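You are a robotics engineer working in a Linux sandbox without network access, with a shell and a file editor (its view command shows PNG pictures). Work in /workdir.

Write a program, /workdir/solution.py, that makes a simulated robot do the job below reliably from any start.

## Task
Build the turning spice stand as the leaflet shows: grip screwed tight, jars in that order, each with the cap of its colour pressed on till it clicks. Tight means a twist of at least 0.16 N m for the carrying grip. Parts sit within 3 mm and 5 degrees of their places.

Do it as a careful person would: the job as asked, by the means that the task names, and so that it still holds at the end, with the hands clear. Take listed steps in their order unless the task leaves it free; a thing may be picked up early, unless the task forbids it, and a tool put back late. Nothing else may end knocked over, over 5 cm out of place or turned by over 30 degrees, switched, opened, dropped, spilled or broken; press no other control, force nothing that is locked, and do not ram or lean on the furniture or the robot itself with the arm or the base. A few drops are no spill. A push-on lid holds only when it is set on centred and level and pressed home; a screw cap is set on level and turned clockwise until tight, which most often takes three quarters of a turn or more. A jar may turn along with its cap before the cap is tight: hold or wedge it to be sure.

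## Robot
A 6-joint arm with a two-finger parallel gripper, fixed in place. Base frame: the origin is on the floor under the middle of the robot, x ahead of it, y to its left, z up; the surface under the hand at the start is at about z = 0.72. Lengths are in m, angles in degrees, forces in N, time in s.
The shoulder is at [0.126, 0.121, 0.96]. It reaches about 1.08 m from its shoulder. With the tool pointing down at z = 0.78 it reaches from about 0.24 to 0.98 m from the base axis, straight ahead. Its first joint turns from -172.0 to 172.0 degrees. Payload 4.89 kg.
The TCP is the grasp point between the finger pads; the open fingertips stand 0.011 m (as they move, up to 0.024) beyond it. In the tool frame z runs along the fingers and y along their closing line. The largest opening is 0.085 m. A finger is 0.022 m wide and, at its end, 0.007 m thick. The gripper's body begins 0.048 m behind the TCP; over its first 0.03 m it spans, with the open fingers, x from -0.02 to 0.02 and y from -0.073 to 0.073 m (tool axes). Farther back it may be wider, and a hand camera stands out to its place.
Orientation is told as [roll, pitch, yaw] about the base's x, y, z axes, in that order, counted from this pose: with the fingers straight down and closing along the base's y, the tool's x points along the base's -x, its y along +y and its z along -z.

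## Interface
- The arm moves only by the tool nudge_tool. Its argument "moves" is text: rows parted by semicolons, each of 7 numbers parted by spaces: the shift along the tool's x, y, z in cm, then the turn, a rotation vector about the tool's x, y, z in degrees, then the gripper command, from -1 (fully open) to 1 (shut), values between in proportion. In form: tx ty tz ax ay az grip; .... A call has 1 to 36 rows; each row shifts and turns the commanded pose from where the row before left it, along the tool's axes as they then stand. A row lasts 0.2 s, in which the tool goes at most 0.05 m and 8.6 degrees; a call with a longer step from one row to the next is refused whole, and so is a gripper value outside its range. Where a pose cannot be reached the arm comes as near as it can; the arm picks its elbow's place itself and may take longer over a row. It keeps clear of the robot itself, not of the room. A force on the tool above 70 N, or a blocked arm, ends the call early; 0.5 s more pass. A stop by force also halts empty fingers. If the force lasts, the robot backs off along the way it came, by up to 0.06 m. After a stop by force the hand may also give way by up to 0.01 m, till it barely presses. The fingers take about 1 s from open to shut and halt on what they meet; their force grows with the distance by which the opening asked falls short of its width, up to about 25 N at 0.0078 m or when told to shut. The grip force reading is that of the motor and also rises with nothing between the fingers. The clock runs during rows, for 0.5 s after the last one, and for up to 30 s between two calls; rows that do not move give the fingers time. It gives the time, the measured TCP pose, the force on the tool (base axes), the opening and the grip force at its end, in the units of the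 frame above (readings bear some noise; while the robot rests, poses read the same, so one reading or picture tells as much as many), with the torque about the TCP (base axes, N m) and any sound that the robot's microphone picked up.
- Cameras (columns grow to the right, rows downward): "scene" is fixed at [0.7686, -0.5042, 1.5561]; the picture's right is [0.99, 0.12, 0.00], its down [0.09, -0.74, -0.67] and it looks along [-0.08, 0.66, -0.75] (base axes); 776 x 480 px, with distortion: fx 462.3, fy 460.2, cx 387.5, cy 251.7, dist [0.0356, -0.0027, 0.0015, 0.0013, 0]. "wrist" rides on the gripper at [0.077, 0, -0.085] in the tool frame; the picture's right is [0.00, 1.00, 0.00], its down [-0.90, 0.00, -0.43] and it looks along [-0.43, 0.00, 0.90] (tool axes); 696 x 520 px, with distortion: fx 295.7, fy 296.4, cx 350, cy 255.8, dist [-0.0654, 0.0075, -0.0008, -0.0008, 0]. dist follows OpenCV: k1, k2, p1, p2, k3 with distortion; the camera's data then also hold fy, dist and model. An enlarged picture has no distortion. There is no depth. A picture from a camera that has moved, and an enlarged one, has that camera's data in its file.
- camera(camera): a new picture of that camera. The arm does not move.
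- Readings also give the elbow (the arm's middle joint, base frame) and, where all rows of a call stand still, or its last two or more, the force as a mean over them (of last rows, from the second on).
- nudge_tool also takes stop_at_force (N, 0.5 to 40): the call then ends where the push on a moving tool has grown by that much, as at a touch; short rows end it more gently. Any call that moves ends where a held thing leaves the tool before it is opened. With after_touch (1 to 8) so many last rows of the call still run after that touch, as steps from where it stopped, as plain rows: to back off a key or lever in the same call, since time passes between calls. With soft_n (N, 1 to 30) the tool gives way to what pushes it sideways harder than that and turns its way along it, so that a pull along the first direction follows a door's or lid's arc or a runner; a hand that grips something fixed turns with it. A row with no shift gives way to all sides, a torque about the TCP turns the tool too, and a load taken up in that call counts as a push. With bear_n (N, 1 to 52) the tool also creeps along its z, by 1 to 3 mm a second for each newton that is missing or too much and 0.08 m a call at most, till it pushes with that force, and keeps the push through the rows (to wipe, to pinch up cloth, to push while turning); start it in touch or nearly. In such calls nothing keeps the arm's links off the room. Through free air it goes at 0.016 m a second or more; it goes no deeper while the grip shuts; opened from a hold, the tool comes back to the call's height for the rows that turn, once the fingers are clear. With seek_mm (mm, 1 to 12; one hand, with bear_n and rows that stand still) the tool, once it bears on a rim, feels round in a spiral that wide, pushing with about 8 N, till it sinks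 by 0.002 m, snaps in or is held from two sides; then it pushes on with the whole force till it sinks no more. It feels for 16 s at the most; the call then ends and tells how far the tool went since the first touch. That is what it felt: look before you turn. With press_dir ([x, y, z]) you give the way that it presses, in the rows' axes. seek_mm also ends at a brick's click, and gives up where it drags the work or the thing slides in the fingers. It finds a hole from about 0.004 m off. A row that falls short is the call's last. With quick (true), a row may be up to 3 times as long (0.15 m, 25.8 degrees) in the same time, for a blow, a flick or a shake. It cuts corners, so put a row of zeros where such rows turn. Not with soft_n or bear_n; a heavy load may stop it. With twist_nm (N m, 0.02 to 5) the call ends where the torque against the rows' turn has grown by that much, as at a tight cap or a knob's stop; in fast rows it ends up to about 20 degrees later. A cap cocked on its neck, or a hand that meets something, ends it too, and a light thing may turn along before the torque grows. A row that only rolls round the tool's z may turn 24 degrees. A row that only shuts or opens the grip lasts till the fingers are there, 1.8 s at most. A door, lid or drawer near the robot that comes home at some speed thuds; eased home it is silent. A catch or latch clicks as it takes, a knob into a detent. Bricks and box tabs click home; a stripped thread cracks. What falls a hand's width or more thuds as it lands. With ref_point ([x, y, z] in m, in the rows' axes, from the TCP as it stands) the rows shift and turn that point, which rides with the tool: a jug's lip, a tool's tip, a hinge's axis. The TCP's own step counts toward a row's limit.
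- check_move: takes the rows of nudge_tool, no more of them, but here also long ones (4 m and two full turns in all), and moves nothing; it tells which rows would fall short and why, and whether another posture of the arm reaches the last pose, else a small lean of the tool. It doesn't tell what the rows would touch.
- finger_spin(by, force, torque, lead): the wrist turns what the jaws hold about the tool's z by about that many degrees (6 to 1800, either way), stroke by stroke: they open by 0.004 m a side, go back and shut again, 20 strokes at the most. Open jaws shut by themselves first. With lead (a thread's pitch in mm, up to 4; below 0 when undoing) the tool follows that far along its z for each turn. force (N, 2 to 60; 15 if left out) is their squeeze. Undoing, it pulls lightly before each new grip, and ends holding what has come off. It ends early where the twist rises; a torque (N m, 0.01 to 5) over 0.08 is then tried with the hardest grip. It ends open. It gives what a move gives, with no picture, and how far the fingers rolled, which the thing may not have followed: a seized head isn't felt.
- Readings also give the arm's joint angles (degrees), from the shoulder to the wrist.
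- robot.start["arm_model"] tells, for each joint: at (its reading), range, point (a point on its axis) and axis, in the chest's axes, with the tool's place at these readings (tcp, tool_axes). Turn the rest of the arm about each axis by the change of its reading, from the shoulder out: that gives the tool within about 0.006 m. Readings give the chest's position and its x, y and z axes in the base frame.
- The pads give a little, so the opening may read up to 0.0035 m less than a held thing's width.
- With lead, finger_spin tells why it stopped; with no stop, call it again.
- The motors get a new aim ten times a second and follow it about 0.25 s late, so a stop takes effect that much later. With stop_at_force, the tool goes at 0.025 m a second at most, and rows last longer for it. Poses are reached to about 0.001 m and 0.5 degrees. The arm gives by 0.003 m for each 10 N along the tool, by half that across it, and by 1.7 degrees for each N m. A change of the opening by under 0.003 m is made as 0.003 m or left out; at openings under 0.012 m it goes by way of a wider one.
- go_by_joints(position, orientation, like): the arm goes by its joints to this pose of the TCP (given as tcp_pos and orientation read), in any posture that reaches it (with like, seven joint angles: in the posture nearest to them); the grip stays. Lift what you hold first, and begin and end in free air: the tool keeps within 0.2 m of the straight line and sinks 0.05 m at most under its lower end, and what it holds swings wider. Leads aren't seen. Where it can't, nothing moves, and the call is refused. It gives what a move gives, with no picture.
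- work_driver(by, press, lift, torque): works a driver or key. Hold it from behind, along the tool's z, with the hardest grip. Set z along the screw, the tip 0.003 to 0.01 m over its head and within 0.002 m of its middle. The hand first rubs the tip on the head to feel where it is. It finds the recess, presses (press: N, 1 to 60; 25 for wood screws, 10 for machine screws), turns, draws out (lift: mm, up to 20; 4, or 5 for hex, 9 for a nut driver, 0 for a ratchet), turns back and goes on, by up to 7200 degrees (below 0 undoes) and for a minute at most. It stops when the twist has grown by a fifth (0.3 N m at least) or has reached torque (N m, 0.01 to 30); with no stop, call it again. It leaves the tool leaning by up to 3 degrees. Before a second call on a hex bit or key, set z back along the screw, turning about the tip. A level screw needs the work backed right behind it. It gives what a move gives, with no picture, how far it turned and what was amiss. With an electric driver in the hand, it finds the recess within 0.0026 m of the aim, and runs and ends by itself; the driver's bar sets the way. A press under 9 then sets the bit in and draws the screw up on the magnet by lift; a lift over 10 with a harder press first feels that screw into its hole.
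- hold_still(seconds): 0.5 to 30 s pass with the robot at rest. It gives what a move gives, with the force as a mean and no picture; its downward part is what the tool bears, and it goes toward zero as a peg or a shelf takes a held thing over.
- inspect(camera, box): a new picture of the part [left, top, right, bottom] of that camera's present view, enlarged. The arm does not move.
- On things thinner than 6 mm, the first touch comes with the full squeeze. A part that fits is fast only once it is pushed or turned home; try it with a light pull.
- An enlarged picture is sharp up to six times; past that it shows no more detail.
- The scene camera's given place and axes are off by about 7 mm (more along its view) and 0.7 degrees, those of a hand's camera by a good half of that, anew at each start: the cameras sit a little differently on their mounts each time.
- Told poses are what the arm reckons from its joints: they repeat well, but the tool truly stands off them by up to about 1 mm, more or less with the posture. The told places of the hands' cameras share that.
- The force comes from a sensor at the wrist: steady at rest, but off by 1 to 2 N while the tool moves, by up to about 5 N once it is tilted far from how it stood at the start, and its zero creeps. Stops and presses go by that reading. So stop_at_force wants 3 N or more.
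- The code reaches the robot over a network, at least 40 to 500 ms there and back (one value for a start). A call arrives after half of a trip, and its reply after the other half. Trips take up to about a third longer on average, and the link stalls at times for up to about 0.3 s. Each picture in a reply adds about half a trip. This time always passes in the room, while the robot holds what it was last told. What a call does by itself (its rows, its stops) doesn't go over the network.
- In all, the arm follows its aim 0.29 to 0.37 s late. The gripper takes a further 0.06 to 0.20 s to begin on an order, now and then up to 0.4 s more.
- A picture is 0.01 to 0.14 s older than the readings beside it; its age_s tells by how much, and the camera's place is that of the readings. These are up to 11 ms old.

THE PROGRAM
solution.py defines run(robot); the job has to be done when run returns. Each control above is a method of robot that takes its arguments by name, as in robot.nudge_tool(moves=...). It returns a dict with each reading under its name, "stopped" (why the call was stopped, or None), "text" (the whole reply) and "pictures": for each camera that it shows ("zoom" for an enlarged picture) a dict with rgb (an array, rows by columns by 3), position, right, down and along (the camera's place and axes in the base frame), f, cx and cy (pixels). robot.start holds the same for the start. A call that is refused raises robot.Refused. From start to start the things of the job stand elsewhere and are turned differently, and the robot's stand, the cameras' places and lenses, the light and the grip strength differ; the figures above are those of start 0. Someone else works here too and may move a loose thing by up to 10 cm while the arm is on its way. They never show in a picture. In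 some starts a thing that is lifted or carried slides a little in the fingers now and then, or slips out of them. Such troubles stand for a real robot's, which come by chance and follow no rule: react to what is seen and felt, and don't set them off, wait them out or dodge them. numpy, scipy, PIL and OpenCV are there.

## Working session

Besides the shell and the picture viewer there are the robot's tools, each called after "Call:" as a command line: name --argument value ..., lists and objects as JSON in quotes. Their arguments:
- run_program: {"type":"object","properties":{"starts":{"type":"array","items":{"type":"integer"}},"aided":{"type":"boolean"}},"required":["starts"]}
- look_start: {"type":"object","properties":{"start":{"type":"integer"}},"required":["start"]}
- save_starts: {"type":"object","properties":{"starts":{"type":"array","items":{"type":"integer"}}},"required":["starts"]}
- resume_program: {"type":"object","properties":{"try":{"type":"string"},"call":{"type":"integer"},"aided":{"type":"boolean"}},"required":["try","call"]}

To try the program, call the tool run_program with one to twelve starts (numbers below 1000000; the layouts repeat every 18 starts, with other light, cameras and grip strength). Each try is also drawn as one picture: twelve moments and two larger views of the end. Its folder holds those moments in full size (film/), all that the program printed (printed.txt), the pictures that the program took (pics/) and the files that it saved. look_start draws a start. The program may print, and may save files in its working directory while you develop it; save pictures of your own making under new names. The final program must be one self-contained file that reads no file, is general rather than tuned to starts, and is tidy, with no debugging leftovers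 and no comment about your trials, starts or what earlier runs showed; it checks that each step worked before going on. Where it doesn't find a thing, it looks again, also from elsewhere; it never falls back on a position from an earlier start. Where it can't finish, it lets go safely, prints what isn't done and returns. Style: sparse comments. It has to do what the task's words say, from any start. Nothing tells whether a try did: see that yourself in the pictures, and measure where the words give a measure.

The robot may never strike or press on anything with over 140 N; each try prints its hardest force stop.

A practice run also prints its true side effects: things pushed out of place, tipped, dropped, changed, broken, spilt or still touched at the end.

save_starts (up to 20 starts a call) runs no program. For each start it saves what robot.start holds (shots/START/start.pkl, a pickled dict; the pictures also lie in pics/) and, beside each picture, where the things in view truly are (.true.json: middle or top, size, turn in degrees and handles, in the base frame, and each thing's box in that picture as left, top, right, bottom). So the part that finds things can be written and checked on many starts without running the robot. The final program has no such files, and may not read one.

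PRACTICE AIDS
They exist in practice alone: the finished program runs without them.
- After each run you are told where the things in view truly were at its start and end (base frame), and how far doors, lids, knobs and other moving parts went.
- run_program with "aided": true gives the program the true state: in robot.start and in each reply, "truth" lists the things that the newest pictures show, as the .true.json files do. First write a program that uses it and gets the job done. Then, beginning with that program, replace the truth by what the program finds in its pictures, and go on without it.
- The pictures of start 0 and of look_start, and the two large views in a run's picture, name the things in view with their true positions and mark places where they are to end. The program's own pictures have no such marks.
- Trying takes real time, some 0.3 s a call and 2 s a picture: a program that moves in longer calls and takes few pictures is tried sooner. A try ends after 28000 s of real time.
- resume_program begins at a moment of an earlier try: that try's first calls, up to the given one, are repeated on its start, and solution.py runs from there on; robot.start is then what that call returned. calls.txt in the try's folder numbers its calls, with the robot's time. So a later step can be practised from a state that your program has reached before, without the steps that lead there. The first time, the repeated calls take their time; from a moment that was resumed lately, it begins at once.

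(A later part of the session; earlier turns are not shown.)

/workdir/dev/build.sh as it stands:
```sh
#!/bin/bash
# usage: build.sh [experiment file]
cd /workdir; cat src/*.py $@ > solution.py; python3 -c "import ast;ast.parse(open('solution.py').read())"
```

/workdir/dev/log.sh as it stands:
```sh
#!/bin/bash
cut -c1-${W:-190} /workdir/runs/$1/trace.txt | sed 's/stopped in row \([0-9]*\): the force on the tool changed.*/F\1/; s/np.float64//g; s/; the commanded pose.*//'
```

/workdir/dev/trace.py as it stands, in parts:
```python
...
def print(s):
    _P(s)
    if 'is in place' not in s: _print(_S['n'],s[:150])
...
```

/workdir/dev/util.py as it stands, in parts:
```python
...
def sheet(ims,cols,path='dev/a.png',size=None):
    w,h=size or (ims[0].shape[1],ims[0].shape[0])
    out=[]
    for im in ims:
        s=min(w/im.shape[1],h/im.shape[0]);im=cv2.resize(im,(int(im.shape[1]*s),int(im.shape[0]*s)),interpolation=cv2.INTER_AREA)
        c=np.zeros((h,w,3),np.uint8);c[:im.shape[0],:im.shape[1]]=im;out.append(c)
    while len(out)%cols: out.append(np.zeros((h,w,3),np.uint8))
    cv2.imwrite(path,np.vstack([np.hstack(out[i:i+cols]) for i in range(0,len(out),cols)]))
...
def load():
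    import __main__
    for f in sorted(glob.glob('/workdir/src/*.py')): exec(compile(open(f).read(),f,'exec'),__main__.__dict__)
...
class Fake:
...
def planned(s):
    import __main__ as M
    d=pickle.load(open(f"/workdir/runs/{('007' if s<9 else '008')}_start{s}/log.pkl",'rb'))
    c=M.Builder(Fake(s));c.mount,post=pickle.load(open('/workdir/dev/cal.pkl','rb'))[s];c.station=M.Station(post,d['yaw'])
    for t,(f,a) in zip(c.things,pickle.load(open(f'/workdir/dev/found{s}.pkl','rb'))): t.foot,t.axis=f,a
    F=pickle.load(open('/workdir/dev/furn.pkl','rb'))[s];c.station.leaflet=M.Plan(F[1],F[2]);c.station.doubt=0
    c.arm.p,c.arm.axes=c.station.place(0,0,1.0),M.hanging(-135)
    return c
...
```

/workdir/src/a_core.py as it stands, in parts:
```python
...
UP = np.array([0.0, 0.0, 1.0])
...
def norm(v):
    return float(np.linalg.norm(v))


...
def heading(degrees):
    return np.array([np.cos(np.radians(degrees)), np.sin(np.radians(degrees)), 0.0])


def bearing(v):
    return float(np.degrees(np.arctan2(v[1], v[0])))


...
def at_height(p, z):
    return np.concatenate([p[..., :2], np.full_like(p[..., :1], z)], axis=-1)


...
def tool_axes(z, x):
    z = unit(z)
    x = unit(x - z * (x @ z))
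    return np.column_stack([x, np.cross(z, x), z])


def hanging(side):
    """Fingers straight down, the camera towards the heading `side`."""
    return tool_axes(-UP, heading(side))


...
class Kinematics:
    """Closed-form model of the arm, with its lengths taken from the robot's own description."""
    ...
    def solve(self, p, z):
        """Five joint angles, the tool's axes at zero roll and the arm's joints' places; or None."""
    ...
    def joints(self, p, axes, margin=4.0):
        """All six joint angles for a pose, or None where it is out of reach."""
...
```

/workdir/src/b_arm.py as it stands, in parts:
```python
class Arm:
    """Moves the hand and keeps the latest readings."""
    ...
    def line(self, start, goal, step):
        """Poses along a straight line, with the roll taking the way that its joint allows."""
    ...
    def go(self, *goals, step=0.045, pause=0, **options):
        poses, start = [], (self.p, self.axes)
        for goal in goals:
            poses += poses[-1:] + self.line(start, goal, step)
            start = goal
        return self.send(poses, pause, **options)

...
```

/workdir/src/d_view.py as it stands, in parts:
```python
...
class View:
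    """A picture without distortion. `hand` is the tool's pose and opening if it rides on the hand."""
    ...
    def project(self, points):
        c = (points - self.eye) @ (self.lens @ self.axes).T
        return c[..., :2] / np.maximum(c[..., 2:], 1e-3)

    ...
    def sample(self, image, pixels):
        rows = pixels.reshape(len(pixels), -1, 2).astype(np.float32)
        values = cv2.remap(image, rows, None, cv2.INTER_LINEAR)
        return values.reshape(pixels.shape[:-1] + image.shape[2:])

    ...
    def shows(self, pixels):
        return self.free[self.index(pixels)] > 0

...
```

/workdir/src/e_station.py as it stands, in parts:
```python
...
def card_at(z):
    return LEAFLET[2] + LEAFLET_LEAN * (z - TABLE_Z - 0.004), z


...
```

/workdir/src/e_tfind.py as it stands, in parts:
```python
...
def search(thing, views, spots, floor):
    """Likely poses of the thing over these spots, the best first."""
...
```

```bash
cd /workdir; cat > dev/x_body.py <<'E'


def run(robot):
    import pickle, time
    arm=Arm(robot);rng=np.random.default_rng(int(robot.start['tcp_pos'][0]*1e4));out=[]
    arm.go((np.array([0.5,0.25,1.0]),hanging(200)),pause=1)
    while len(out)<450:
        p=at_height(heading(rng.uniform(-25,85))*rng.uniform(0.2,0.62 if len(out)%4 else 1.0),rng.uniform(0.76,1.1))
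        t=np.radians(rng.uniform(0,66));z=-np.cos(t)*UP+np.sin(t)*heading(bearing(p)+rng.normal()*70)
        axes=tool_axes(z,heading(rng.uniform(0,360)))
        if arm.model.joints(p,axes) is None: continue
        try: poses=arm.line((arm.p,arm.axes),(p,axes),0.05)
        except Trouble: continue
        poses=poses[::-6][::-1]
        rows=[];q0,a0=arm.p,arm.axes
        for q,a in poses:
            rows.append(" ".join(f"{v:.4f}" for v in (*(a0.T@(q-q0)*100),*Rotation.from_matrix(a0.T@a).as_rotvec(degrees=True),-1)));q0,a0=q,a
        try: r=robot.check_move(moves="; ".join(rows))
        except robot.Refused as e: print('refused',e);continue
        if len(out)<2: print({k:v for k,v in r.items() if k!='pictures'})
        out.append((poses,r['text']))
    pickle.dump(out,open('body.pkl','wb'))
E
bash dev/build.sh dev/x_body.py
```

```text
(no output)
```

Call:
run_program --starts '[17,2,9]' --aided true

```text
start 17: the program ran to its end; ended at 23 s after 451 calls; force stops 0; side effects: none; picture: runs/011_start17/film.png
truly, at the start (base frame, m): bearing washer middle [0.623, 0.411, 0.742], turned -45.0 degrees; ball ring middle [0.683, 0.351, 0.743], turned -45.0 degrees; bearing washer middle [0.479, 0.571, 0.742], turned -45.0 degrees; turntable middle [0.24, 0.535, 0.748], turned 48.0 degrees; brass collar middle [0.534, 0.692, 0.728], turned -162.0 degrees; salt jar middle [0.679, 0.14, 0.758], turned 170.0 degrees; pepper jar middle [0.875, 0.166, 0.758], turned 8.0 degrees; chilli jar middle [0.916, 0.106, 0.758], turned -117.0 degrees; curry jar middle [0.721, 0.294, 0.758], turned 156.0 degrees; thyme jar middle [0.697, 0.231, 0.758], turned -45.0 degrees; ginger jar middle [0.81, 0.021, 0.758], turned -150.0 degrees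; toothpick jar middle [0.896, -0.049, 0.741], turned -135.0 degrees; carrying grip middle [0.324, 0.7, 0.743], turned -116.0 degrees; white jar cap middle [0.72, 0.092, 0.736], turned -45.0 degrees; black jar cap middle [0.331, 0.316, 0.734], turned -156.0 degrees; red jar cap middle [0.734, 0.002, 0.736], turned 35.0 degrees
truly, at the end (base frame, m): bearing washer middle [0.623, 0.411, 0.742], turned -45.0 degrees; ball ring middle [0.683, 0.351, 0.743], turned -45.0 degrees; bearing washer middle [0.479, 0.571, 0.742], turned -45.0 degrees; turntable middle [0.24, 0.535, 0.748], turned 48.0 degrees; brass collar middle [0.534, 0.692, 0.728], turned -162.0 degrees; salt jar middle [0.679, 0.14, 0.758], turned 170.0 degrees; pepper jar middle [0.875, 0.166, 0.758], turned 8.0 degrees; chilli jar middle [0.916, 0.106, 0.758], turned -117.0 degrees; curry jar middle [0.721, 0.294, 0.758], turned 156.0 degrees; thyme jar middle [0.697, 0.231, 0.758], turned -45.0 degrees; ginger jar middle [0.81, 0.021, 0.758], turned -150.0 degrees; toothpick jar middle [0.896, -0.049, 0.741], turned -135.0 degrees; carrying grip middle [0.324, 0.7, 0.743], turned -116.0 degrees; white jar cap middle [0.72, 0.092, 0.736], turned -45.0 degrees; black jar cap middle [0.331, 0.316, 0.734], turned -156.0 degrees; red jar cap middle [0.734, 0.002, 0.736], turned 35.0 degrees
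], 'size': [0.042, 0.042, 0.016], 'yaw': 35.0, 'tilt': 0, 'foot_top_z': [0.728, 0.744]}]}
{'stopped': None, 'text': 'every row is in reach', 'every row is in reach': '', 'truth': [{'name': 'bearing washer', 'centre': [0.623, 0.411, 0.742], 'size': [0.05, 0.05, 0.004], 'yaw': -45.0, 'tilt': 0, 'foot_top_z': [0.74, 0.744]}, {'name': 'ball ring', 'centre': [0.683, 0.351, 0.743], 'size': [0.05, 0.05, 0.006], 'yaw': -45.0, 'tilt': 0, 'foot_top_z': [0.74, 0.746]}, {'name': 'bearing washer', 'centre': [0.479, 0.571, 0.742], 'size': [0.05, 0.05, 0.004], 'yaw': -45.0, 'tilt': 0, 'foot_top_z': [0.74, 0.744]}, {'name': 'turntable', 'centre': [0.24, 0.535, 0.748], 'size': [0.202, 0.197, 0.04], 'yaw': 48.0, 'tilt': 0, 'foot_top_z': [0.728, 0.768], 'handles': [[0.24, 0.535, 0.762]]}, {'name': 'brass collar', 'centre': [0.534, 0.692, 0.728], 'size': [0.026, 0.026, 0.016], 'yaw': -162.0, 'tilt': 0, 'foot_top_z': [0.72, 0.736]}, {'name': 'salt jar', 'centre': [0.679, 0.14, 0.758], 'size': [0.042, 0.042, 0.06], 'yaw': 170.0, 'tilt': 0, 'foot_top_z': [0.728, 0.788]}, {'name': 'pepper jar', 'centre': [0.875, 0.166, 0.758], 'size': [0.042, 0.042, 0.06], 'yaw': 8.0, 'tilt': 0, 'foot_top_z': [0.728, 0.788]}, {'name': 'chilli jar', 'centre': [0.916, 0.106, 0.758], 'size': [0.042, 0.042, 0.06], 'yaw': -117.0, 'tilt': 0, 'foot_top_z': [0.728, 0.788]}, {'name': 'curry jar', 'centre': [0.721, 0.294, 0.758], 'size': [0.042, 0.042, 0.06], 'yaw': 156.0, 'tilt': 0, 'foot_top_z': [0.728, 0.788]}, {'name': 'thyme jar', 'centre': [0.697, 0.231, 0.758], 'size': [0.042, 0.042, 0.06], 'yaw': -45.0, 'tilt': 0, 'foot_top_z': [0.728, 0.788]}, {'name': 'ginger jar', 'centre': [0.81, 0.021, 0.758], 'size': [0.042, 0.042, 0.06], 'yaw': -150.0, 'tilt': 0, 'foot_top_z': [0.728, 0.788]}, {'name': 'toothpick jar', 'centre':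 [0.896, -0.049, 0.741], 'size': [0.042, 0.042, 0.06], 'yaw': -135.0, 'tilt': 90, 'foot_top_z': [0.716, 0.765]}, {'name': 'carrying grip', 'centre': [0.324, 0.7, 0.743], 'size': [0.03, 0.03, 0.078], 'yaw': -116.0, 'tilt': 88, 'foot_top_z': [0.726, 0.759]}, {'name': 'white jar cap', 'centre': [0.72, 0.092, 0.736], 'size': [0.042, 0.042, 0.016], 'yaw': -45.0, 'tilt': 0, 'foot_top_z': [0.728, 0.744]}, {'name': 'black jar cap', 'centre': [0.331, 0.316, 0.734], 'size': [0.042, 0.042, 0.016], 'yaw': -156.0, 'tilt': 18, 'foot_top_z': [0.718, 0.75]}, {'name': 'red jar cap', 'centre': [0.734, 0.002, 0.736], 'size': [0.042, 0.042, 0.016], 'yaw': 35.0, 'tilt': 0, 'foot_top_z': [0.728, 0.744]}]}

start 2: the program ran to its end; ended at 82 s after 451 calls; force stops 0; side effects: none; picture: runs/011_start2/film.png
truly, at the start (base frame, m): bearing washer middle [0.552, 0.411, 0.742], turned -45.0 degrees; ball ring middle [0.612, 0.351, 0.743], turned -45.0 degrees; bearing washer middle [0.409, 0.571, 0.742], turned -45.0 degrees; turntable middle [0.234, 0.476, 0.748], turned -102.0 degrees; brass collar middle [0.441, 0.641, 0.728], turned 46.0 degrees; salt jar middle [0.897, 0.225, 0.746], turned 94.0 degrees; pepper jar middle [0.713, 0.048, 0.758], turned -13.0 degrees; chilli jar middle [0.66, 0.17, 0.758], turned 22.0 degrees; curry jar middle [0.706, 0.257, 0.758], turned -45.0 degrees; thyme jar middle [0.632, 0.277, 0.758], turned -75.0 degrees; ginger jar middle [0.791, 0.242, 0.758], turned 80.0 degrees; toothpick jar middle [0.883, 0.027, 0.741], turned -141.0 degrees; carrying grip middle [0.281, 0.718, 0.743], turned -4.0 degrees; white jar cap middle [0.606, -0.116, 0.728], turned 51.0 degrees; black jar cap middle [0.52, 0.124, 0.736],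 turned -45.0 degrees; red jar cap middle [0.706, -0.096, 0.735], turned 4.0 degrees
truly, at the end (base frame, m): bearing washer middle [0.552, 0.411, 0.742], turned -45.0 degrees; ball ring middle [0.612, 0.351, 0.743], turned -45.0 degrees; bearing washer middle [0.409, 0.571, 0.742], turned -45.0 degrees; turntable middle [0.234, 0.476, 0.748], turned -102.0 degrees; brass collar middle [0.441, 0.641, 0.728], turned 46.0 degrees; salt jar middle [0.897, 0.225, 0.746], turned 94.0 degrees; pepper jar middle [0.713, 0.048, 0.758], turned -13.0 degrees; chilli jar middle [0.66, 0.17, 0.758], turned 22.0 degrees; curry jar middle [0.706, 0.257, 0.758], turned -45.0 degrees; thyme jar middle [0.632, 0.277, 0.758], turned -75.0 degrees; ginger jar middle [0.791, 0.242, 0.758], turned 80.0 degrees; toothpick jar middle [0.883, 0.027, 0.741], turned -141.0 degrees; carrying grip middle [0.281, 0.718, 0.743], turned -4.0 degrees; white jar cap middle [0.606, -0.116, 0.728], turned 51.0 degrees; black jar cap middle [0.52, 0.124, 0.736], turned -45.0 degrees; red jar cap middle [0.706, -0.096, 0.735], turned 4.0 degrees
735], 'size': [0.042, 0.042, 0.016], 'yaw': 4.0, 'tilt': 20, 'foot_top_z': [0.718, 0.752]}]}
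{'stopped': None, 'text': 'every row is in reach', 'every row is in reach': '', 'truth': [{'name': 'bearing washer', 'centre': [0.552, 0.411, 0.742], 'size': [0.05, 0.05, 0.004], 'yaw': -45.0, 'tilt': 0, 'foot_top_z': [0.74, 0.744]}, {'name': 'ball ring', 'centre': [0.612, 0.351, 0.743], 'size': [0.05, 0.05, 0.006], 'yaw': -45.0, 'tilt': 0, 'foot_top_z': [0.74, 0.746]}, {'name': 'bearing washer', 'centre': [0.409, 0.571, 0.742], 'size': [0.05, 0.05, 0.004], 'yaw': -45.0, 'tilt': 0, 'foot_top_z': [0.74, 0.744]}, {'name': 'turntable', 'centre': [0.234, 0.476, 0.748], 'size': [0.202, 0.197, 0.04], 'yaw': -102.0, 'tilt': 0, 'foot_top_z': [0.728, 0.768], 'handles': [[0.234, 0.476, 0.762]]}, {'name': 'brass collar', 'centre': [0.441, 0.641, 0.728], 'size': [0.026, 0.026, 0.016], 'yaw': 46.0, 'tilt': 0, 'foot_top_z': [0.72, 0.736]}, {'name': 'salt jar', 'centre': [0.897, 0.225, 0.746], 'size': [0.042, 0.042, 0.06], 'yaw': 94.0, 'tilt': 79, 'foot_top_z': [0.716, 0.776]}, {'name': 'pepper jar', 'centre': [0.713, 0.048, 0.758], 'size': [0.042, 0.042, 0.06], 'yaw': -13.0, 'tilt': 0, 'foot_top_z': [0.728, 0.788]}, {'name': 'chilli jar', 'centre': [0.66, 0.17, 0.758], 'size': [0.042, 0.042, 0.06], 'yaw': 22.0, 'tilt': 0, 'foot_top_z': [0.728, 0.788]}, {'name': 'curry jar', 'centre': [0.706, 0.257, 0.758], 'size': [0.042, 0.042, 0.06], 'yaw': -45.0, 'tilt': 0, 'foot_top_z': [0.728, 0.788]}, {'name': 'thyme jar', 'centre': [0.632, 0.277, 0.758], 'size': [0.042, 0.042, 0.06], 'yaw': -75.0, 'tilt': 0, 'foot_top_z': [0.728, 0.788]}, {'name': 'ginger jar', 'centre': [0.791, 0.242, 0.758], 'size': [0.042, 0.042, 0.06], 'yaw': 80.0, 'tilt': 0, 'foot_top_z': [0.728, 0.788]}, {'name': 'toothpick jar', 'centre': [0.883, 0.027, 0.741], 'size': [0.042, 0.042, 0.06], 'yaw': -141.0, 'tilt': 90, 'foot_top_z':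 [0.711, 0.77]}, {'name': 'carrying grip', 'centre': [0.281, 0.718, 0.743], 'size': [0.03, 0.03, 0.078], 'yaw': -4.0, 'tilt': 88, 'foot_top_z': [0.726, 0.759]}, {'name': 'white jar cap', 'centre': [0.606, -0.116, 0.728], 'size': [0.042, 0.042, 0.016], 'yaw': 51.0, 'tilt': 0, 'foot_top_z': [0.72, 0.736]}, {'name': 'black jar cap', 'centre': [0.52, 0.124, 0.736], 'size': [0.042, 0.042, 0.016], 'yaw': -45.0, 'tilt': 0, 'foot_top_z': [0.728, 0.744]}, {'name': 'red jar cap', 'centre': [0.706, -0.096, 0.735], 'size': [0.042, 0.042, 0.016], 'yaw': 4.0, 'tilt': 20, 'foot_top_z': [0.718, 0.752]}]}

start 9: the program ran to its end; ended at 126 s after 451 calls; force stops 0; side effects: none; picture: runs/011_start9/film.png
truly, at the start (base frame, m): bearing washer middle [0.729, 0.305, 0.742], turned -45.0 degrees; ball ring middle [0.789, 0.245, 0.743], turned -45.0 degrees; bearing washer middle [0.585, 0.465, 0.742], turned -45.0 degrees; turntable middle [0.362, 0.441, 0.748], turned -41.0 degrees; brass collar middle [0.517, 0.621, 0.733], turned -33.0 degrees; salt jar middle [1.009, -0.111, 0.754], turned -138.0 degrees; pepper jar middle [1.091, -0.066, 0.741], turned 42.0 degrees; chilli jar middle [0.858, 0.088, 0.758], turned -150.0 degrees; curry jar middle [0.883, 0.151, 0.758], turned -45.0 degrees; thyme jar middle [0.833, 0.185, 0.758], turned -45.0 degrees; ginger jar middle [0.882, -0.036, 0.758], turned -50.0 degrees; toothpick jar middle [0.985, 0.104, 0.758], turned 70.0 degrees; carrying grip middle [0.544, 0.575, 0.741], turned 33.0 degrees; white jar cap middle [0.752, -0.035, 0.736], turned 141.0 degrees; black jar cap middle [0.444, 0.219, 0.736], turned 78.0 degrees; red jar cap middle [0.699, -0.122, 0.728], turned -22.0 degrees
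truly, at the end (base frame, m): bearing washer middle [0.729, 0.305, 0.742], turned -45.0 degrees; ball ring middle [0.789, 0.245, 0.743], turned -45.0 degrees; bearing washer middle [0.585, 0.465, 0.742], turned -45.0 degrees; turntable middle [0.362, 0.441, 0.748], turned -41.0 degrees; brass collar middle [0.517, 0.621, 0.733], turned -33.0 degrees; salt jar middle [1.009, -0.111, 0.754], turned -138.0 degrees; pepper jar middle [1.091, -0.066, 0.741], turned 42.0 degrees; chilli jar middle [0.858, 0.088, 0.758], turned -150.0 degrees; curry jar middle [0.883, 0.151, 0.758], turned -45.0 degrees; thyme jar middle [0.833, 0.185, 0.758], turned -45.0 degrees; ginger jar middle [0.882, -0.036, 0.758], turned -50.0 degrees; toothpick jar middle [0.985, 0.104, 0.758], turned 70.0 degrees; carrying grip middle [0.544, 0.575, 0.741], turned 33.0 degrees; white jar cap middle [0.752, -0.035, 0.736], turned 141.0 degrees; black jar cap middle [0.444, 0.219, 0.736], turned 78.0 degrees; red jar cap middle [0.699, -0.122, 0.728], turned -22.0 degrees
': [0.042, 0.042, 0.016], 'yaw': -22.0, 'tilt': 0, 'foot_top_z': [0.72, 0.736]}]}
{'stopped': None, 'text': 'every row is in reach', 'every row is in reach': '', 'truth': [{'name': 'bearing washer', 'centre': [0.729, 0.305, 0.742], 'size': [0.05, 0.05, 0.004], 'yaw': -45.0, 'tilt': 0, 'foot_top_z': [0.74, 0.744]}, {'name': 'ball ring', 'centre': [0.789, 0.245, 0.743], 'size': [0.05, 0.05, 0.006], 'yaw': -45.0, 'tilt': 0, 'foot_top_z': [0.74, 0.746]}, {'name': 'bearing washer', 'centre': [0.585, 0.465, 0.742], 'size': [0.05, 0.05, 0.004], 'yaw': -45.0, 'tilt': 0, 'foot_top_z': [0.74, 0.744]}, {'name': 'turntable', 'centre': [0.362, 0.441, 0.748], 'size': [0.202, 0.197, 0.04], 'yaw': -41.0, 'tilt': 0, 'foot_top_z': [0.728, 0.768],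 'handles': [[0.362, 0.441, 0.762]]}, {'name': 'brass collar', 'centre': [0.517, 0.621, 0.733], 'size': [0.026, 0.026, 0.016], 'yaw': -33.0, 'tilt': 26, 'foot_top_z': [0.719, 0.747]}, {'name': 'salt jar', 'centre': [1.009, -0.111, 0.754], 'size': [0.042, 0.042, 0.06], 'yaw': -138.0, 'tilt': 13, 'foot_top_z': [0.719, 0.788]}, {'name': 'pepper jar', 'centre': [1.091, -0.066, 0.741], 'size': [0.042, 0.042, 0.06], 'yaw': 42.0, 'tilt': 90, 'foot_top_z': [0.711, 0.77]}, {'name': 'chilli jar', 'centre': [0.858, 0.088, 0.758], 'size': [0.042, 0.042, 0.06], 'yaw': -150.0, 'tilt': 0, 'foot_top_z': [0.728, 0.788]}, {'name': 'curry jar', 'centre': [0.883, 0.151, 0.758], 'size': [0.042, 0.042, 0.06], 'yaw': -45.0, 'tilt': 0, 'foot_top_z': [0.728, 0.788]}, {'name': 'thyme jar', 'centre': [0.833, 0.185, 0.758], 'size': [0.042, 0.042, 0.06], 'yaw': -45.0, 'tilt': 0, 'foot_top_z': [0.728, 0.788]}, {'name': 'ginger jar', 'centre': [0.882, -0.036, 0.758], 'size': [0.042, 0.042, 0.06], 'yaw': -50.0, 'tilt': 0, 'foot_top_z': [0.728, 0.788]}, {'name': 'toothpick jar', 'centre': [0.985, 0.104, 0.758], 'size': [0.042, 0.042, 0.06], 'yaw': 70.0, 'tilt': 0, 'foot_top_z': [0.728, 0.788]}, {'name': 'carrying grip', 'centre': [0.544, 0.575, 0.741], 'size': [0.03, 0.03, 0.078], 'yaw': 33.0, 'tilt': 77, 'foot_top_z': [0.718, 0.764]}, {'name': 'white jar cap', 'centre': [0.752, -0.035, 0.736], 'size': [0.042, 0.042, 0.016], 'yaw': 141.0, 'tilt': 0, 'foot_top_z': [0.728, 0.744]}, {'name': 'black jar cap', 'centre': [0.444, 0.219, 0.736], 'size': [0.042, 0.042, 0.016], 'yaw': 78.0, 'tilt': 0, 'foot_top_z': [0.728, 0.744]}, {'name': 'red jar cap', 'centre': [0.699, -0.122, 0.728], 'size': [0.042, 0.042, 0.016], 'yaw': -22.0, 'tilt': 0, 'foot_top_z': [0.72, 0.736]}]}
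```

```bash
cd /workdir; cat > dev/t23.py <<'E'
import sys,os,re;sys.path.insert(0,'dev');from util import *;load()
import matplotlib
E
python3 dev/t23.py 2>&1 | tail -1; cat > dev/t23.py <<'E'
import sys,os,re;sys.path.insert(0,'dev');from util import *;load()
from collections import Counter
C=Counter();D=[]
for s in (17,2,9):
    K=Kinematics(Fake(s).start);print(K.origin,K.offset)
    for poses,text in pickle.load(open(f'runs/011_start{s}/body.pkl','rb')):
        why=re.sub(r'[-\d.]+','#',text)[:110];C[why]+=1
        m=re.search(r'row (\d+)',text);bad=m is not None
        p,a=poses[int(m.group(1))-1] if bad else poses[-1]
        D.append((s,bad,p,a,text,K))
for k,v in C.most_common(12): print(v,k)
pickle.dump([d[:5] for d in D],open('dev/body.pkl','wb'))
for s,bad,p,a,text,K in [d for d in D if d[1]][:40]:
    q=K.joints(p,a,-5);el,fo,kn,wr=K.solve(p,a[:,2])[2]
    print(q.round(0),'wrist r %.3f z %.3f'%(norm((wr-K.origin)[:2]),wr[2]),'fore r %.3f'%norm((fo-K.origin)[:2]),re.sub(r'row \d+: ','',text)[:70].replace('\n',' '))
E
python3 dev/t23.py
```

```text
ModuleNotFoundError: No module named 'matplotlib'
[0.0601 0.     0.96  ] 0.13400096
[ 6.0e-02 -1.0e-04  9.6e-01] 0.13399764999999994
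[ 6.010e-02 -1.000e-04  9.601e-01] 0.13403322
1207 every row is in reach
86 would fall short: row # (row #: the arm would meet the robot's body; short by # m and # degrees; no clear post
24 would fall short: row #, # (row #: the arm would meet the robot's body; short by # m and # degrees; no clear p
13 would fall short: row # (row #: the arm would meet the robot's body; short by # m and # degrees; another postu
10 would fall short: row #, # (row #: the arm would meet the robot's body; short by # m and # degrees; another po
4 would fall short: row #, #, # (row #: the arm would meet the robot's body; short by # m and # degrees; no clea
3 would fall short: row #, #, #, # (row #: the arm would meet the robot's body; short by # m and # degrees; no c
2 would fall short: row #, #, # (row #: the arm would meet the robot's body; short by # m and # degrees; another
1 would fall short: row #, #, #, # (row #: the arm would meet the robot's body; short by # m and # degrees; anot
[ 34. -47. 152. 134.  97. -38.] wrist r 0.206 z 1.195 fore r 0.069 would fall short: row 4, 5 (the arm would meet the robot's body; short
[  41.   60.  146.  250.  133. -146.] wrist r 0.298 z 0.890 fore r 0.194 would fall short: row 4 (the arm would meet the robot's body; short by
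[ 47. -20. 132. 103. 121. -41.] wrist r 0.344 z 1.199 fore r 0.218 would fall short: row 3, 4 (the arm would meet the robot's body; short
[  55.  -19.  126.   98.  113. -118.] wrist r 0.362 z 1.226 fore r 0.238 would fall short: row 4, 5 (the arm would meet the robot's body; short
[ 34. -31. 155. 121.  78. 150.] wrist r 0.246 z 1.099 fore r 0.107 would fall short: row 4 (the arm would meet the robot's body; short by
[ 38. -22. 141. 145. 115.  85.] wrist r 0.304 z 1.209 fore r 0.183 would fall short: row 2, 3 (the arm would meet the robot's body; short
[ 40. -20. 126. 126.  90. -88.] wrist r 0.350 z 1.283 fore r 0.230 would fall short: row 3, 4, 5 (the arm would meet the robot's body; sh
[ 57. -11. 159. 199.  68.  75.] wrist r 0.232 z 1.122 fore r 0.126 would fall short: row 2 (the arm would meet the robot's body; short by
[ 40. -27. 150. 139. 105. -65.] wrist r 0.268 z 1.150 fore r 0.135 would fall short: row 4, 5, 6 (the arm would meet the robot's body; sh
[  37.  -29.  148.  120.   90. -103.] wrist r 0.272 z 1.143 fore r 0.137 would fall short: row 4, 5 (the arm would meet the robot's body; short
[ 31. -33. 143. 141.  69. -63.] wrist r 0.261 z 1.233 fore r 0.138 would fall short: row 3, 4, 5 (the arm would meet the robot's body; sh
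[ 35. -46. 135.  94.  74.  -2.] wrist r 0.231 z 1.267 fore r 0.089 would fall short: row 2 (the arm would meet the robot's body; short by
[  44.  -26.  131.   99.  105. -112.] wrist r 0.319 z 1.231 fore r 0.191 would fall short: row 4, 5 (the arm would meet the robot's body; short
[ 38. -33. 142. 113.  76. -70.] wrist r 0.272 z 1.195 fore r 0.137 would fall short: row 3 (the arm would meet the robot's body; short by
[ 63. -16. 127. 115.  91.  71.] wrist r 0.372 z 1.236 fore r 0.247 would fall short: row 2 (the arm would meet the robot's body; short by
[ 15. -54. 155. 100. 130. -89.] wrist r 0.195 z 1.134 fore r 0.042 would fall short: row 3 (the arm would meet the robot's body; short by
[ 60. -43. 149. 132. 126. 120.] wrist r 0.221 z 1.211 fore r 0.086 would fall short: row 3, 4 (the arm would meet the robot's body; short
[ 20. -47. 158.  94.  58. -71.] wrist r 0.203 z 1.081 fore r 0.057 would fall short: row 2 (the arm would meet the robot's body; short by
[ 61. -17. 140. 103. 121. -84.] wrist r 0.326 z 1.117 fore r 0.203 would fall short: row 4, 5 (the arm would meet the robot's body; short
[ -37.  -54.  145.   82.   69. -109.] wrist r 0.198 z 1.185 fore r 0.047 would fall short: row 2 (the arm would meet the robot's body; short by
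[-70. -45. 132.  39.  75. -50.] wrist r 0.207 z 1.204 fore r 0.092 would fall short: row 3 (the arm would meet the robot's body; short by
[ 47. -37. 129.  91. 119.  27.] wrist r 0.270 z 1.283 fore r 0.134 would fall short: row 2 (the arm would meet the robot's body; short by
[ 44. -28. 142. 136.  69.  62.] wrist r 0.284 z 1.213 fore r 0.158 would fall short: row 2 (the arm would meet the robot's body; short by
[ -21.  -49.  137.   71.   82. -157.] wrist r 0.215 z 1.221 fore r 0.072 would fall short: row 3 (the arm would meet the robot's body; short by
[ 63. -22. 119.  96.  86.  -6.] wrist r 0.356 z 1.308 fore r 0.230 would fall short: row 2 (the arm would meet the robot's body; short by
[ 11.   4. 156. 149. 151.  67.] wrist r 0.297 z 0.998 fore r 0.166 would fall short: row 3 (the arm would meet the robot's body; short by
[ 91. -16. 147. 185. 129.  76.] wrist r 0.273 z 1.189 fore r 0.178 would fall short: row 2 (the arm would meet the robot's body; short by
[  33.  -26.  132.   79.   58. -101.] wrist r 0.309 z 1.189 fore r 0.189 would fall short: row 3 (the arm would meet the robot's body; short by
[  51.  -19.  120.  102.   89. -169.] wrist r 0.370 z 1.292 fore r 0.245 would fall short: row 5 (the arm would meet the robot's body; short by
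[ 64. -33. 133. 114. 114.  88.] wrist r 0.285 z 1.276 fore r 0.154 would fall short: row 2 (the arm would meet the robot's body; short by
[ 51. -48. 124.  77.  92.  16.] wrist r 0.211 z 1.340 fore r 0.063 would fall short: row 2 (the arm would meet the robot's body; short by
[ 58. -18. 134. 143.  96. 118.] wrist r 0.337 z 1.236 fore r 0.221 would fall short: row 3, 4 (the arm would meet the robot's body; short
[ 49. -21. 150. 140. 125.  37.] wrist r 0.285 z 1.130 fore r 0.153 would fall short: row 2, 3 (the arm would meet the robot's body; short
[ 36. -39. 140.  83. 136. 168.] wrist r 0.251 z 1.180 fore r 0.118 would fall short: row 4 (the arm would meet the robot's body; short by
[  53.  -20.  131.  118.   98. -121.] wrist r 0.349 z 1.229 fore r 0.223 would fall short: row 4 (the arm would meet the robot's body; short by
[ 42. -24. 127.  91. 122. -98.] wrist r 0.337 z 1.239 fore r 0.211 would fall short: row 4, 5 (the arm would meet the robot's body; short
[  31.  -34.  124.   97.  101. -123.] wrist r 0.285 z 1.322 fore r 0.152 would fall short: row 4 (the arm would meet the robot's body; short by
[-67. -46. 136.  71.  77.  59.] wrist r 0.226 z 1.218 fore r 0.088 would fall short: row 5, 6 (the arm would meet the robot's body; short
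[-66.  25. 152. 112.  79. -80.] wrist r 0.275 z 0.862 fore r 0.198 would fall short: row 2 (the arm would meet the robot's body; short by
[-33. -29. 155.  80.  78. 116.] wrist r 0.227 z 1.031 fore r 0.113 would fall short: row 5 (the arm would meet the robot's body; short by
```

```bash
cd /workdir; cat > dev/t24.py <<'E'
import sys,os,re;sys.path.insert(0,'dev');from util import *;load()
K=Kinematics(Fake(2).start)
D=pickle.load(open('dev/body.pkl','rb'))
ims=[np.full((500,560,3),255,np.uint8) for _ in range(3)]
def dot(im,x,y,xr,yr,bad): cv2.circle(im,(int((x-xr[0])/(xr[1]-xr[0])*560),int(500-(y-yr[0])/(yr[1]-yr[0])*500)),3 if bad else 2,(0,0,255) if bad else (0,160,0),-1)
def grid(im,xr,yr,dx,dy):
    for x in np.arange(xr[0],xr[1],dx): u=int((x-xr[0])/(xr[1]-xr[0])*560);cv2.line(im,(u,0),(u,500),(220,)*3);cv2.putText(im,f'{x:g}',(u,495),0,.35,(0,0,0))
    for y in np.arange(yr[0],yr[1],dy): u=int(500-(y-yr[0])/(yr[1]-yr[0])*500);cv2.line(im,(0,u),(560,u),(220,)*3);cv2.putText(im,f'{y:g}',(0,u),0,.35,(0,0,0))
R=[((-100,120),(-70,100),20,10),((-100,120),(60,170),20,10),((0.1,0.6),(0.7,1.45),.05,.05)]
for im,r in zip(ims,R): grid(im,*r)
for s,bad,p,a,text in D:
    q=K.joints(p,a,-5)
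    if q is None: continue
    el,fo,kn,wr=K.solve(p,a[:,2])[2]
    dot(ims[0],q[0],q[1],*R[0][:2],bad)
    if q[1]>-8:
        dot(ims[1],q[0],q[2],*R[1][:2],bad);dot(ims[2],norm((wr-K.origin)[:2]),wr[2],*R[2][:2],bad)
        if bad: print(q.round(0),p.round(2),kn.round(2),fo.round(2))
sheet(ims,3)
E
python3 dev/t24.py
```

```text
[  41.   60.  146.  250.  133. -146.] [0.37 0.23 0.76] [0.12 0.23 0.82] [0.21 0.13 0.82]
[ 11.   4. 156. 149. 151.  67.] [ 0.31 -0.03  0.88] [0.2  0.16 1.02] [0.22 0.03 1.02]
[-66.  25. 152. 112.  79. -80.] [0.23 0.05 0.76] [ 0.26 -0.13  0.95] [ 0.14 -0.18  0.95]
[-23.  61. 155. 263. 108.  25.] [ 0.43 -0.09  0.77] [0.24 0.07 0.85] [ 0.19 -0.05  0.85]
[  22.   18.  132.  150.  155. -156.] [0.49 0.08 0.92] [0.32 0.25 1.03] [0.36 0.12 1.03]
[ 93.  -7. 115. 101. 130.  34.] [0.06 0.4  1.07] [-0.09  0.31  1.26] [0.04 0.32 1.26]
[ -7.  29. 127. 132. 146.  65.] [ 0.45 -0.12  0.81] [0.44 0.09 0.97] [ 0.42 -0.05  0.97]
[ 77.  19. 159. 202. 138. -98.] [0.17 0.29 0.86] [-0.04  0.18  0.97] [0.09 0.15 0.97]
[ 81.  -2. 133. 182. 122.  62.] [0.14 0.5  1.08] [-0.03  0.3   1.13] [0.11 0.28 1.13]
[ 49.   3. 163. 190. 118.  81.] [0.24 0.23 0.85] [0.04 0.17 1.  ] [0.14 0.09 1.  ]
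[-43.  55. 157. 257.  46. -19.] [ 0.51 -0.01  0.82] [ 0.26 -0.    0.87] [ 0.16 -0.1   0.87]
[ 78.  -7. 131. 169. 105.  59.] [0.09 0.51 1.06] [-0.01  0.29  1.16] [0.12 0.27 1.16]
[ 42.  36. 116. 163. 151. -95.] [0.52 0.31 0.86] [0.29 0.39 0.96] [0.38 0.29 0.96]
[ 66.  14. 160. 197. 147. -26.] [0.24 0.23 0.9 ] [-0.    0.19  0.98] [0.12 0.13 0.98]
[  36.   17.  149.  133.  150. -132.] [0.3  0.08 0.83] [0.16 0.24 0.99] [0.24 0.13 0.99]
[-60.  -2. 143.  79.  91. -74.] [0.2  0.01 0.88] [ 0.29 -0.13  1.08] [ 0.18 -0.2   1.08]
```

View /workdir/dev/a.png

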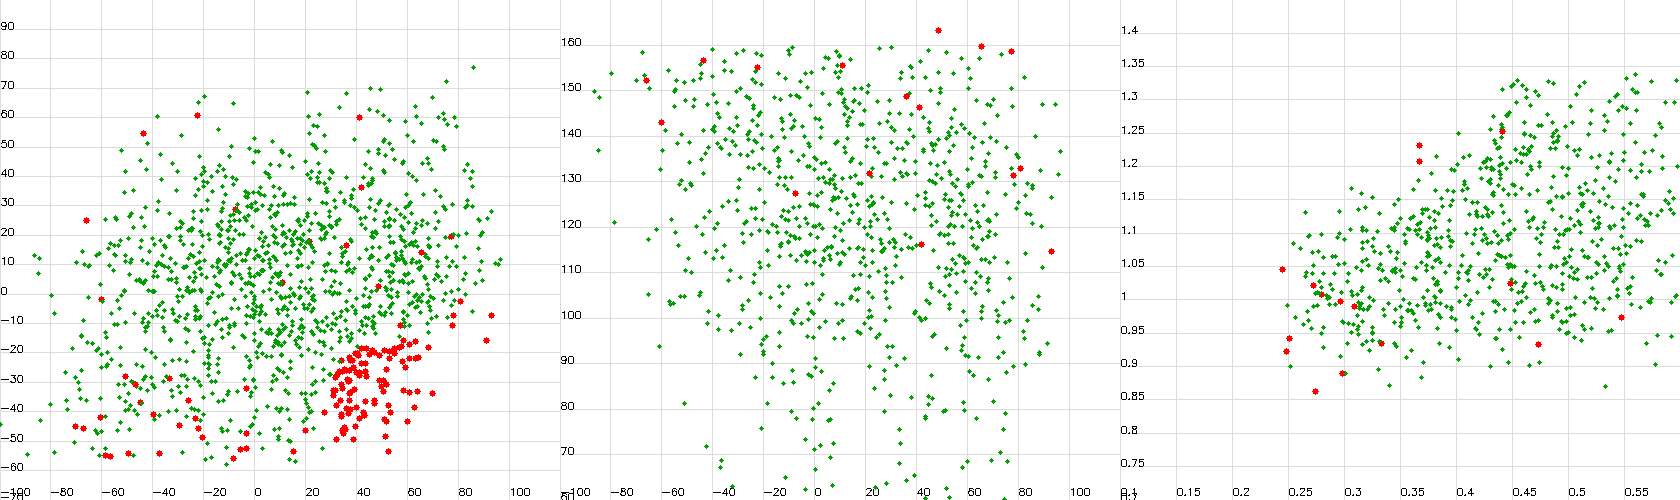

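```bash
cd /workdir; W=260 dev/log.sh 010_start16 | grep -E "pepper|Trying|survey" | grep -v "^\[3[0-9] " | cut -c1-250 | head -16; cat > dev/t25.py <<'E'
import sys,os,re;sys.path.insert(0,'dev');from util import *;load()
K=Kinematics(Fake(2).start)
D=pickle.load(open('dev/body.pkl','rb'));n=np.zeros((2,2))
for s,bad,p,a,text in D:
    q=K.joints(p,a,-5)
    if q is None: continue
    m=min(q[1]-np.interp(q[0],(20,30,55,85),(-25,-14,-14,2)),154-q[2],142-q[4]);n[int(bad),int(m<0)]+=1
    if bad and m>0: print(q.round(0),p.round(2))
print(n)
E
python3 dev/t25.py; cat dev/t14.py; cat dev/par.sh
```

```text
[318 717] look_for ('pepper jar', 0.03, True, [204.2, 275.0], 92, 'err[-0.4, -1.8, 1.8] tilt 92/90')
[318 717] Trying again: no way to grip the pepper jar.
[321 728] shown_in_place ('pepper jar', False, 'score [0.17]', [-0.0, -0.2, -0.0], (-138.2), 'err[-276.1, -90.5, 57.0] tilt 0/90')
[343 772] survey ((-45.0), [0.7, 11.0], ['pepper jar [203.0, 274.5] t93', 'salt jar [304.6, 106.6] t2', 'blue cap [374.7, -197.1] t0', 'orange cap [294.0, -115.9] t14', 'green cap [225.7, 9.6] t3', 'yellow cap [-88.9, -148.0] t2', 'red cap [219.8, -1
[349 805] look_for ('pepper jar', 0.03, True, [202.8, 276.1], 90, 'err[-0.6, -0.1, 0.0] tilt 90/90')
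[349 805] plan_grasp pepper jar cost 152 rest 70 tool 16 span 0.06 open 0.084
[355 828] pick ('pepper jar', True, 'score [0.7]', 'err[-0.7, -0.5, -0.2] tilt 90/90', 0.0653)
[366 853] look_for ('pepper jar', 0.03, True, [190.9, 94.0], 91, 'err[0.3, -0.5, -0.2] tilt 91/90')
[366 853] plan_grasp pepper jar cost 42 rest 25 tool 41 span 0.042 open 0.058
[371 865] pick ('pepper jar', True, 'score [0.56]', 'err[0.9, -0.2, -0.3] tilt 90/90', 0.0419)
[377 877] plan_grasp pepper jar cost 0 rest 0 tool 0 span 0.042 open 0.058
[382 887] pick ('pepper jar', True, 'score [0.74]', 'err[0.4, -0.5, -0.0] tilt 0/0', 0.0416)
[392 901] shown_in_place ('pepper jar', True, 'score [0.54]', [0.5, -0.7, 0.0], (-138.3), 'err[0.4, -0.1, 0.0] tilt 0/0')
[392 901] The pepper jar is in place.
[  41.   60.  146.  250.  133. -146.] [0.37 0.23 0.76]
[-66.  25. 152. 112.  79. -80.] [0.23 0.05 0.76]
[-60.  -2. 143.  79.  91. -74.] [0.2  0.01 0.88]
[[961. 246.]
 [  3. 140.]]
from util import *;load()
import sys,time
def put(c,p,axes): c.arm.p,c.arm.axes=p,axes
def goto(c,p,axes,what):
    w=c.route((p,axes))
    if w is None: raise Trouble('no route '+what)
    put(c,p,axes)
for s in map(int,sys.argv[1:]):
    c=planned(s)
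    put(c,c.station.place(0,0,1.0),hanging(-135));line=[];t0=time.time();c.turned=s*17.
    for t in c.things:
        try:
            if t.shape is WASHER: c.prefer_nearer_washer(t)
            if t.shape is TURNTABLE:
                line+=['NEAR '+o.name for o in c.obstacles() if not o.built and o.shape is not TURNTABLE and np.linalg.norm(c.station.local(o.skin()),axis=1).min()<.112]
            for k in range(4):
                if not c.stands_plainly(t):
                    def lf(target,offset,side=None): goto(c,*c.vantage(target,offset,side),'look')
                    c.look_from=lf;c.look_about(t.middle,.2+.5*t.shape.radius)
                g=c.plan_grasp(t);c.arm.opening=g.opening;goto(c,g.p-g.back*g.axes[:,2],g.axes,'pre');put(c,g.p,g.axes)
                room=c.room([(g.p,g.axes)],hand_points(g.opening),c.obstacles(t))[0]
                c.carried,c.span=t,g.span;c.note_held(t);axis=c.held.axis;tilt=t.tilt;t.foot=None;c.arm.width=g.span
                if g.cost>85 or room<.005 or (g.rest==0 and g.cost>15) or k>2 or (k and g.rest and tilt<45): line.append(f'{t.name}[t{tilt:.0f} r{g.rest}{'E'*int(g.span!=t.shape.width)} c{g.cost:.0f} tool{angle(g.axes[:,2],-UP):.0f} sl{angle(axis,-UP):.0f} gap{(g.opening-g.span)*500:.0f} room{room*1000:.0f}]')
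                if g.rest==AS_IT_IS: break
                spot,side=c.plan_rest(g.rest);goto(c,*c.resting_pose(spot+.03*UP,side,g.rest),'rest');put(c,*c.resting_pose(spot,side,g.rest))
                h=c.holding();t.foot,t.axis=h.foot,h.axis;c.held=None;c.arm.opening=min(.085,c.span+.016);put(c,c.arm.p-.05*c.arm.axes[:,2],c.arm.axes)
            else: raise Trouble('loop')
            seat=c.seat(t)
            if t.shape in(JAR,CAP): side=c.best_side(seat,bearing(seat-c.station.base.foot),.008);hov=seat+.075*UP;top=seat
            else: top=c.on_post(POST_TOP);side=c.best_side(top,c.station.yaw-90,.012);hov=top+.016*UP
            goto(c,*c.pose_for(hov,side),'hover');put(c,*c.pose_for(top,side))
            room=c.room([(c.arm.p,c.arm.axes)],hand_points(t.shape.width+.008),c.obstacles())[0]
            if room<.003: line.append(f'{t.name} seat room {room*1000:.0f}')
            put(c,*c.pose_for(hov,side));c.held=None;c.mark_built(t);c.arm.opening=t.shape.width+.008
            if t.shape in(JAR,CAP): goto(c,*c.vantage(c.on_post(DECK_Z),.31*UP),'stand')
            else: goto(c,*c.vantage(seat,(0.19+t.shape.radius)*unit(UP+.75*heading(c.station.yaw-90))),'post')
        except Trouble as e:
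            line.append(f'!!{t.name}: {e}');c.held=None;c.mark_built(t);put(c,c.station.place(0,0,1.0),hanging(-135))
    print(s,f'{time.time()-t0:.0f}s',' '.join(line),flush=True)
#!/bin/bash
export OMP_NUM_THREADS=1 OPENBLAS_NUM_THREADS=1; cd /workdir
python3 $1 0 1 2 3 4 5 6 7 8 > dev/o1.txt 2>&1 &
python3 $1 9 10 11 12 13 14 15 16 17 > dev/o2.txt 2>&1; wait; cat dev/o1.txt dev/o2.txt | grep -v '^[0-9]* *$'
```

```bash
cd /workdir; cat > dev/t26.py <<'E'
import sys,os,re;sys.path.insert(0,'dev');from util import *;load()
ims=[]
for s in range(18):
    c=planned(s);L=c.station.leaflet
    d=pickle.load(open(f"/workdir/runs/{('007' if s<9 else '008')}_start{s}/log.pkl",'rb'))
    x,z=np.meshgrid(np.linspace(0.06,.1815,280),np.linspace(.86,.725,300))
    P=L.origin*[1,1,0]+x[...,None]*L.axes[0]+card_at(z)[0][...,None]*L.axes[1]+z[...,None]*UP
    best=None
    for l in d['log']:
        v=View(l['pic'],(l['p'],l['axes'],l['width']),c.mount);u=v.project(P[::10,::10]);m=v.shows(u).mean()**4*cv2.contourArea(cv2.convexHull(u.reshape(-1,2).clip(0,700).astype(np.float32)))
        if best is None or m>best[0]: best=m,v
    v=best[1];im=v.sample(v.image,v.project(P))[:,:,::-1].clip(0,255).astype(np.uint8).copy();cv2.putText(im,str(s),(5,20),0,.7,(255,0,255),2);ims.append(im)
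sheet(ims,6)
E
python3 dev/t26.py; grep -h shown_in_place runs/010_*/trace.txt | grep True | sed 's/.*score \[\([0-9.]*\)\].*/\1/' | sort -n | head -5 | tr '\n' ' '; grep -h seen_on_post runs/010_*/trace.txt | sed "s/.*(\('[a-z ]*'\).*score \[\([0-9.]*\)\].*/\2 \1/" | sort -n | head -8
```

```text
0.44 0.44 0.45 0.46 0.49 0.42 'carrying grip'
0.44 'brass collar'
0.46 'carrying grip'
0.46 'carrying grip'
0.51 'carrying grip'
0.51 'carrying grip'
0.53 'ball ring'
0.53 'brass collar'
```

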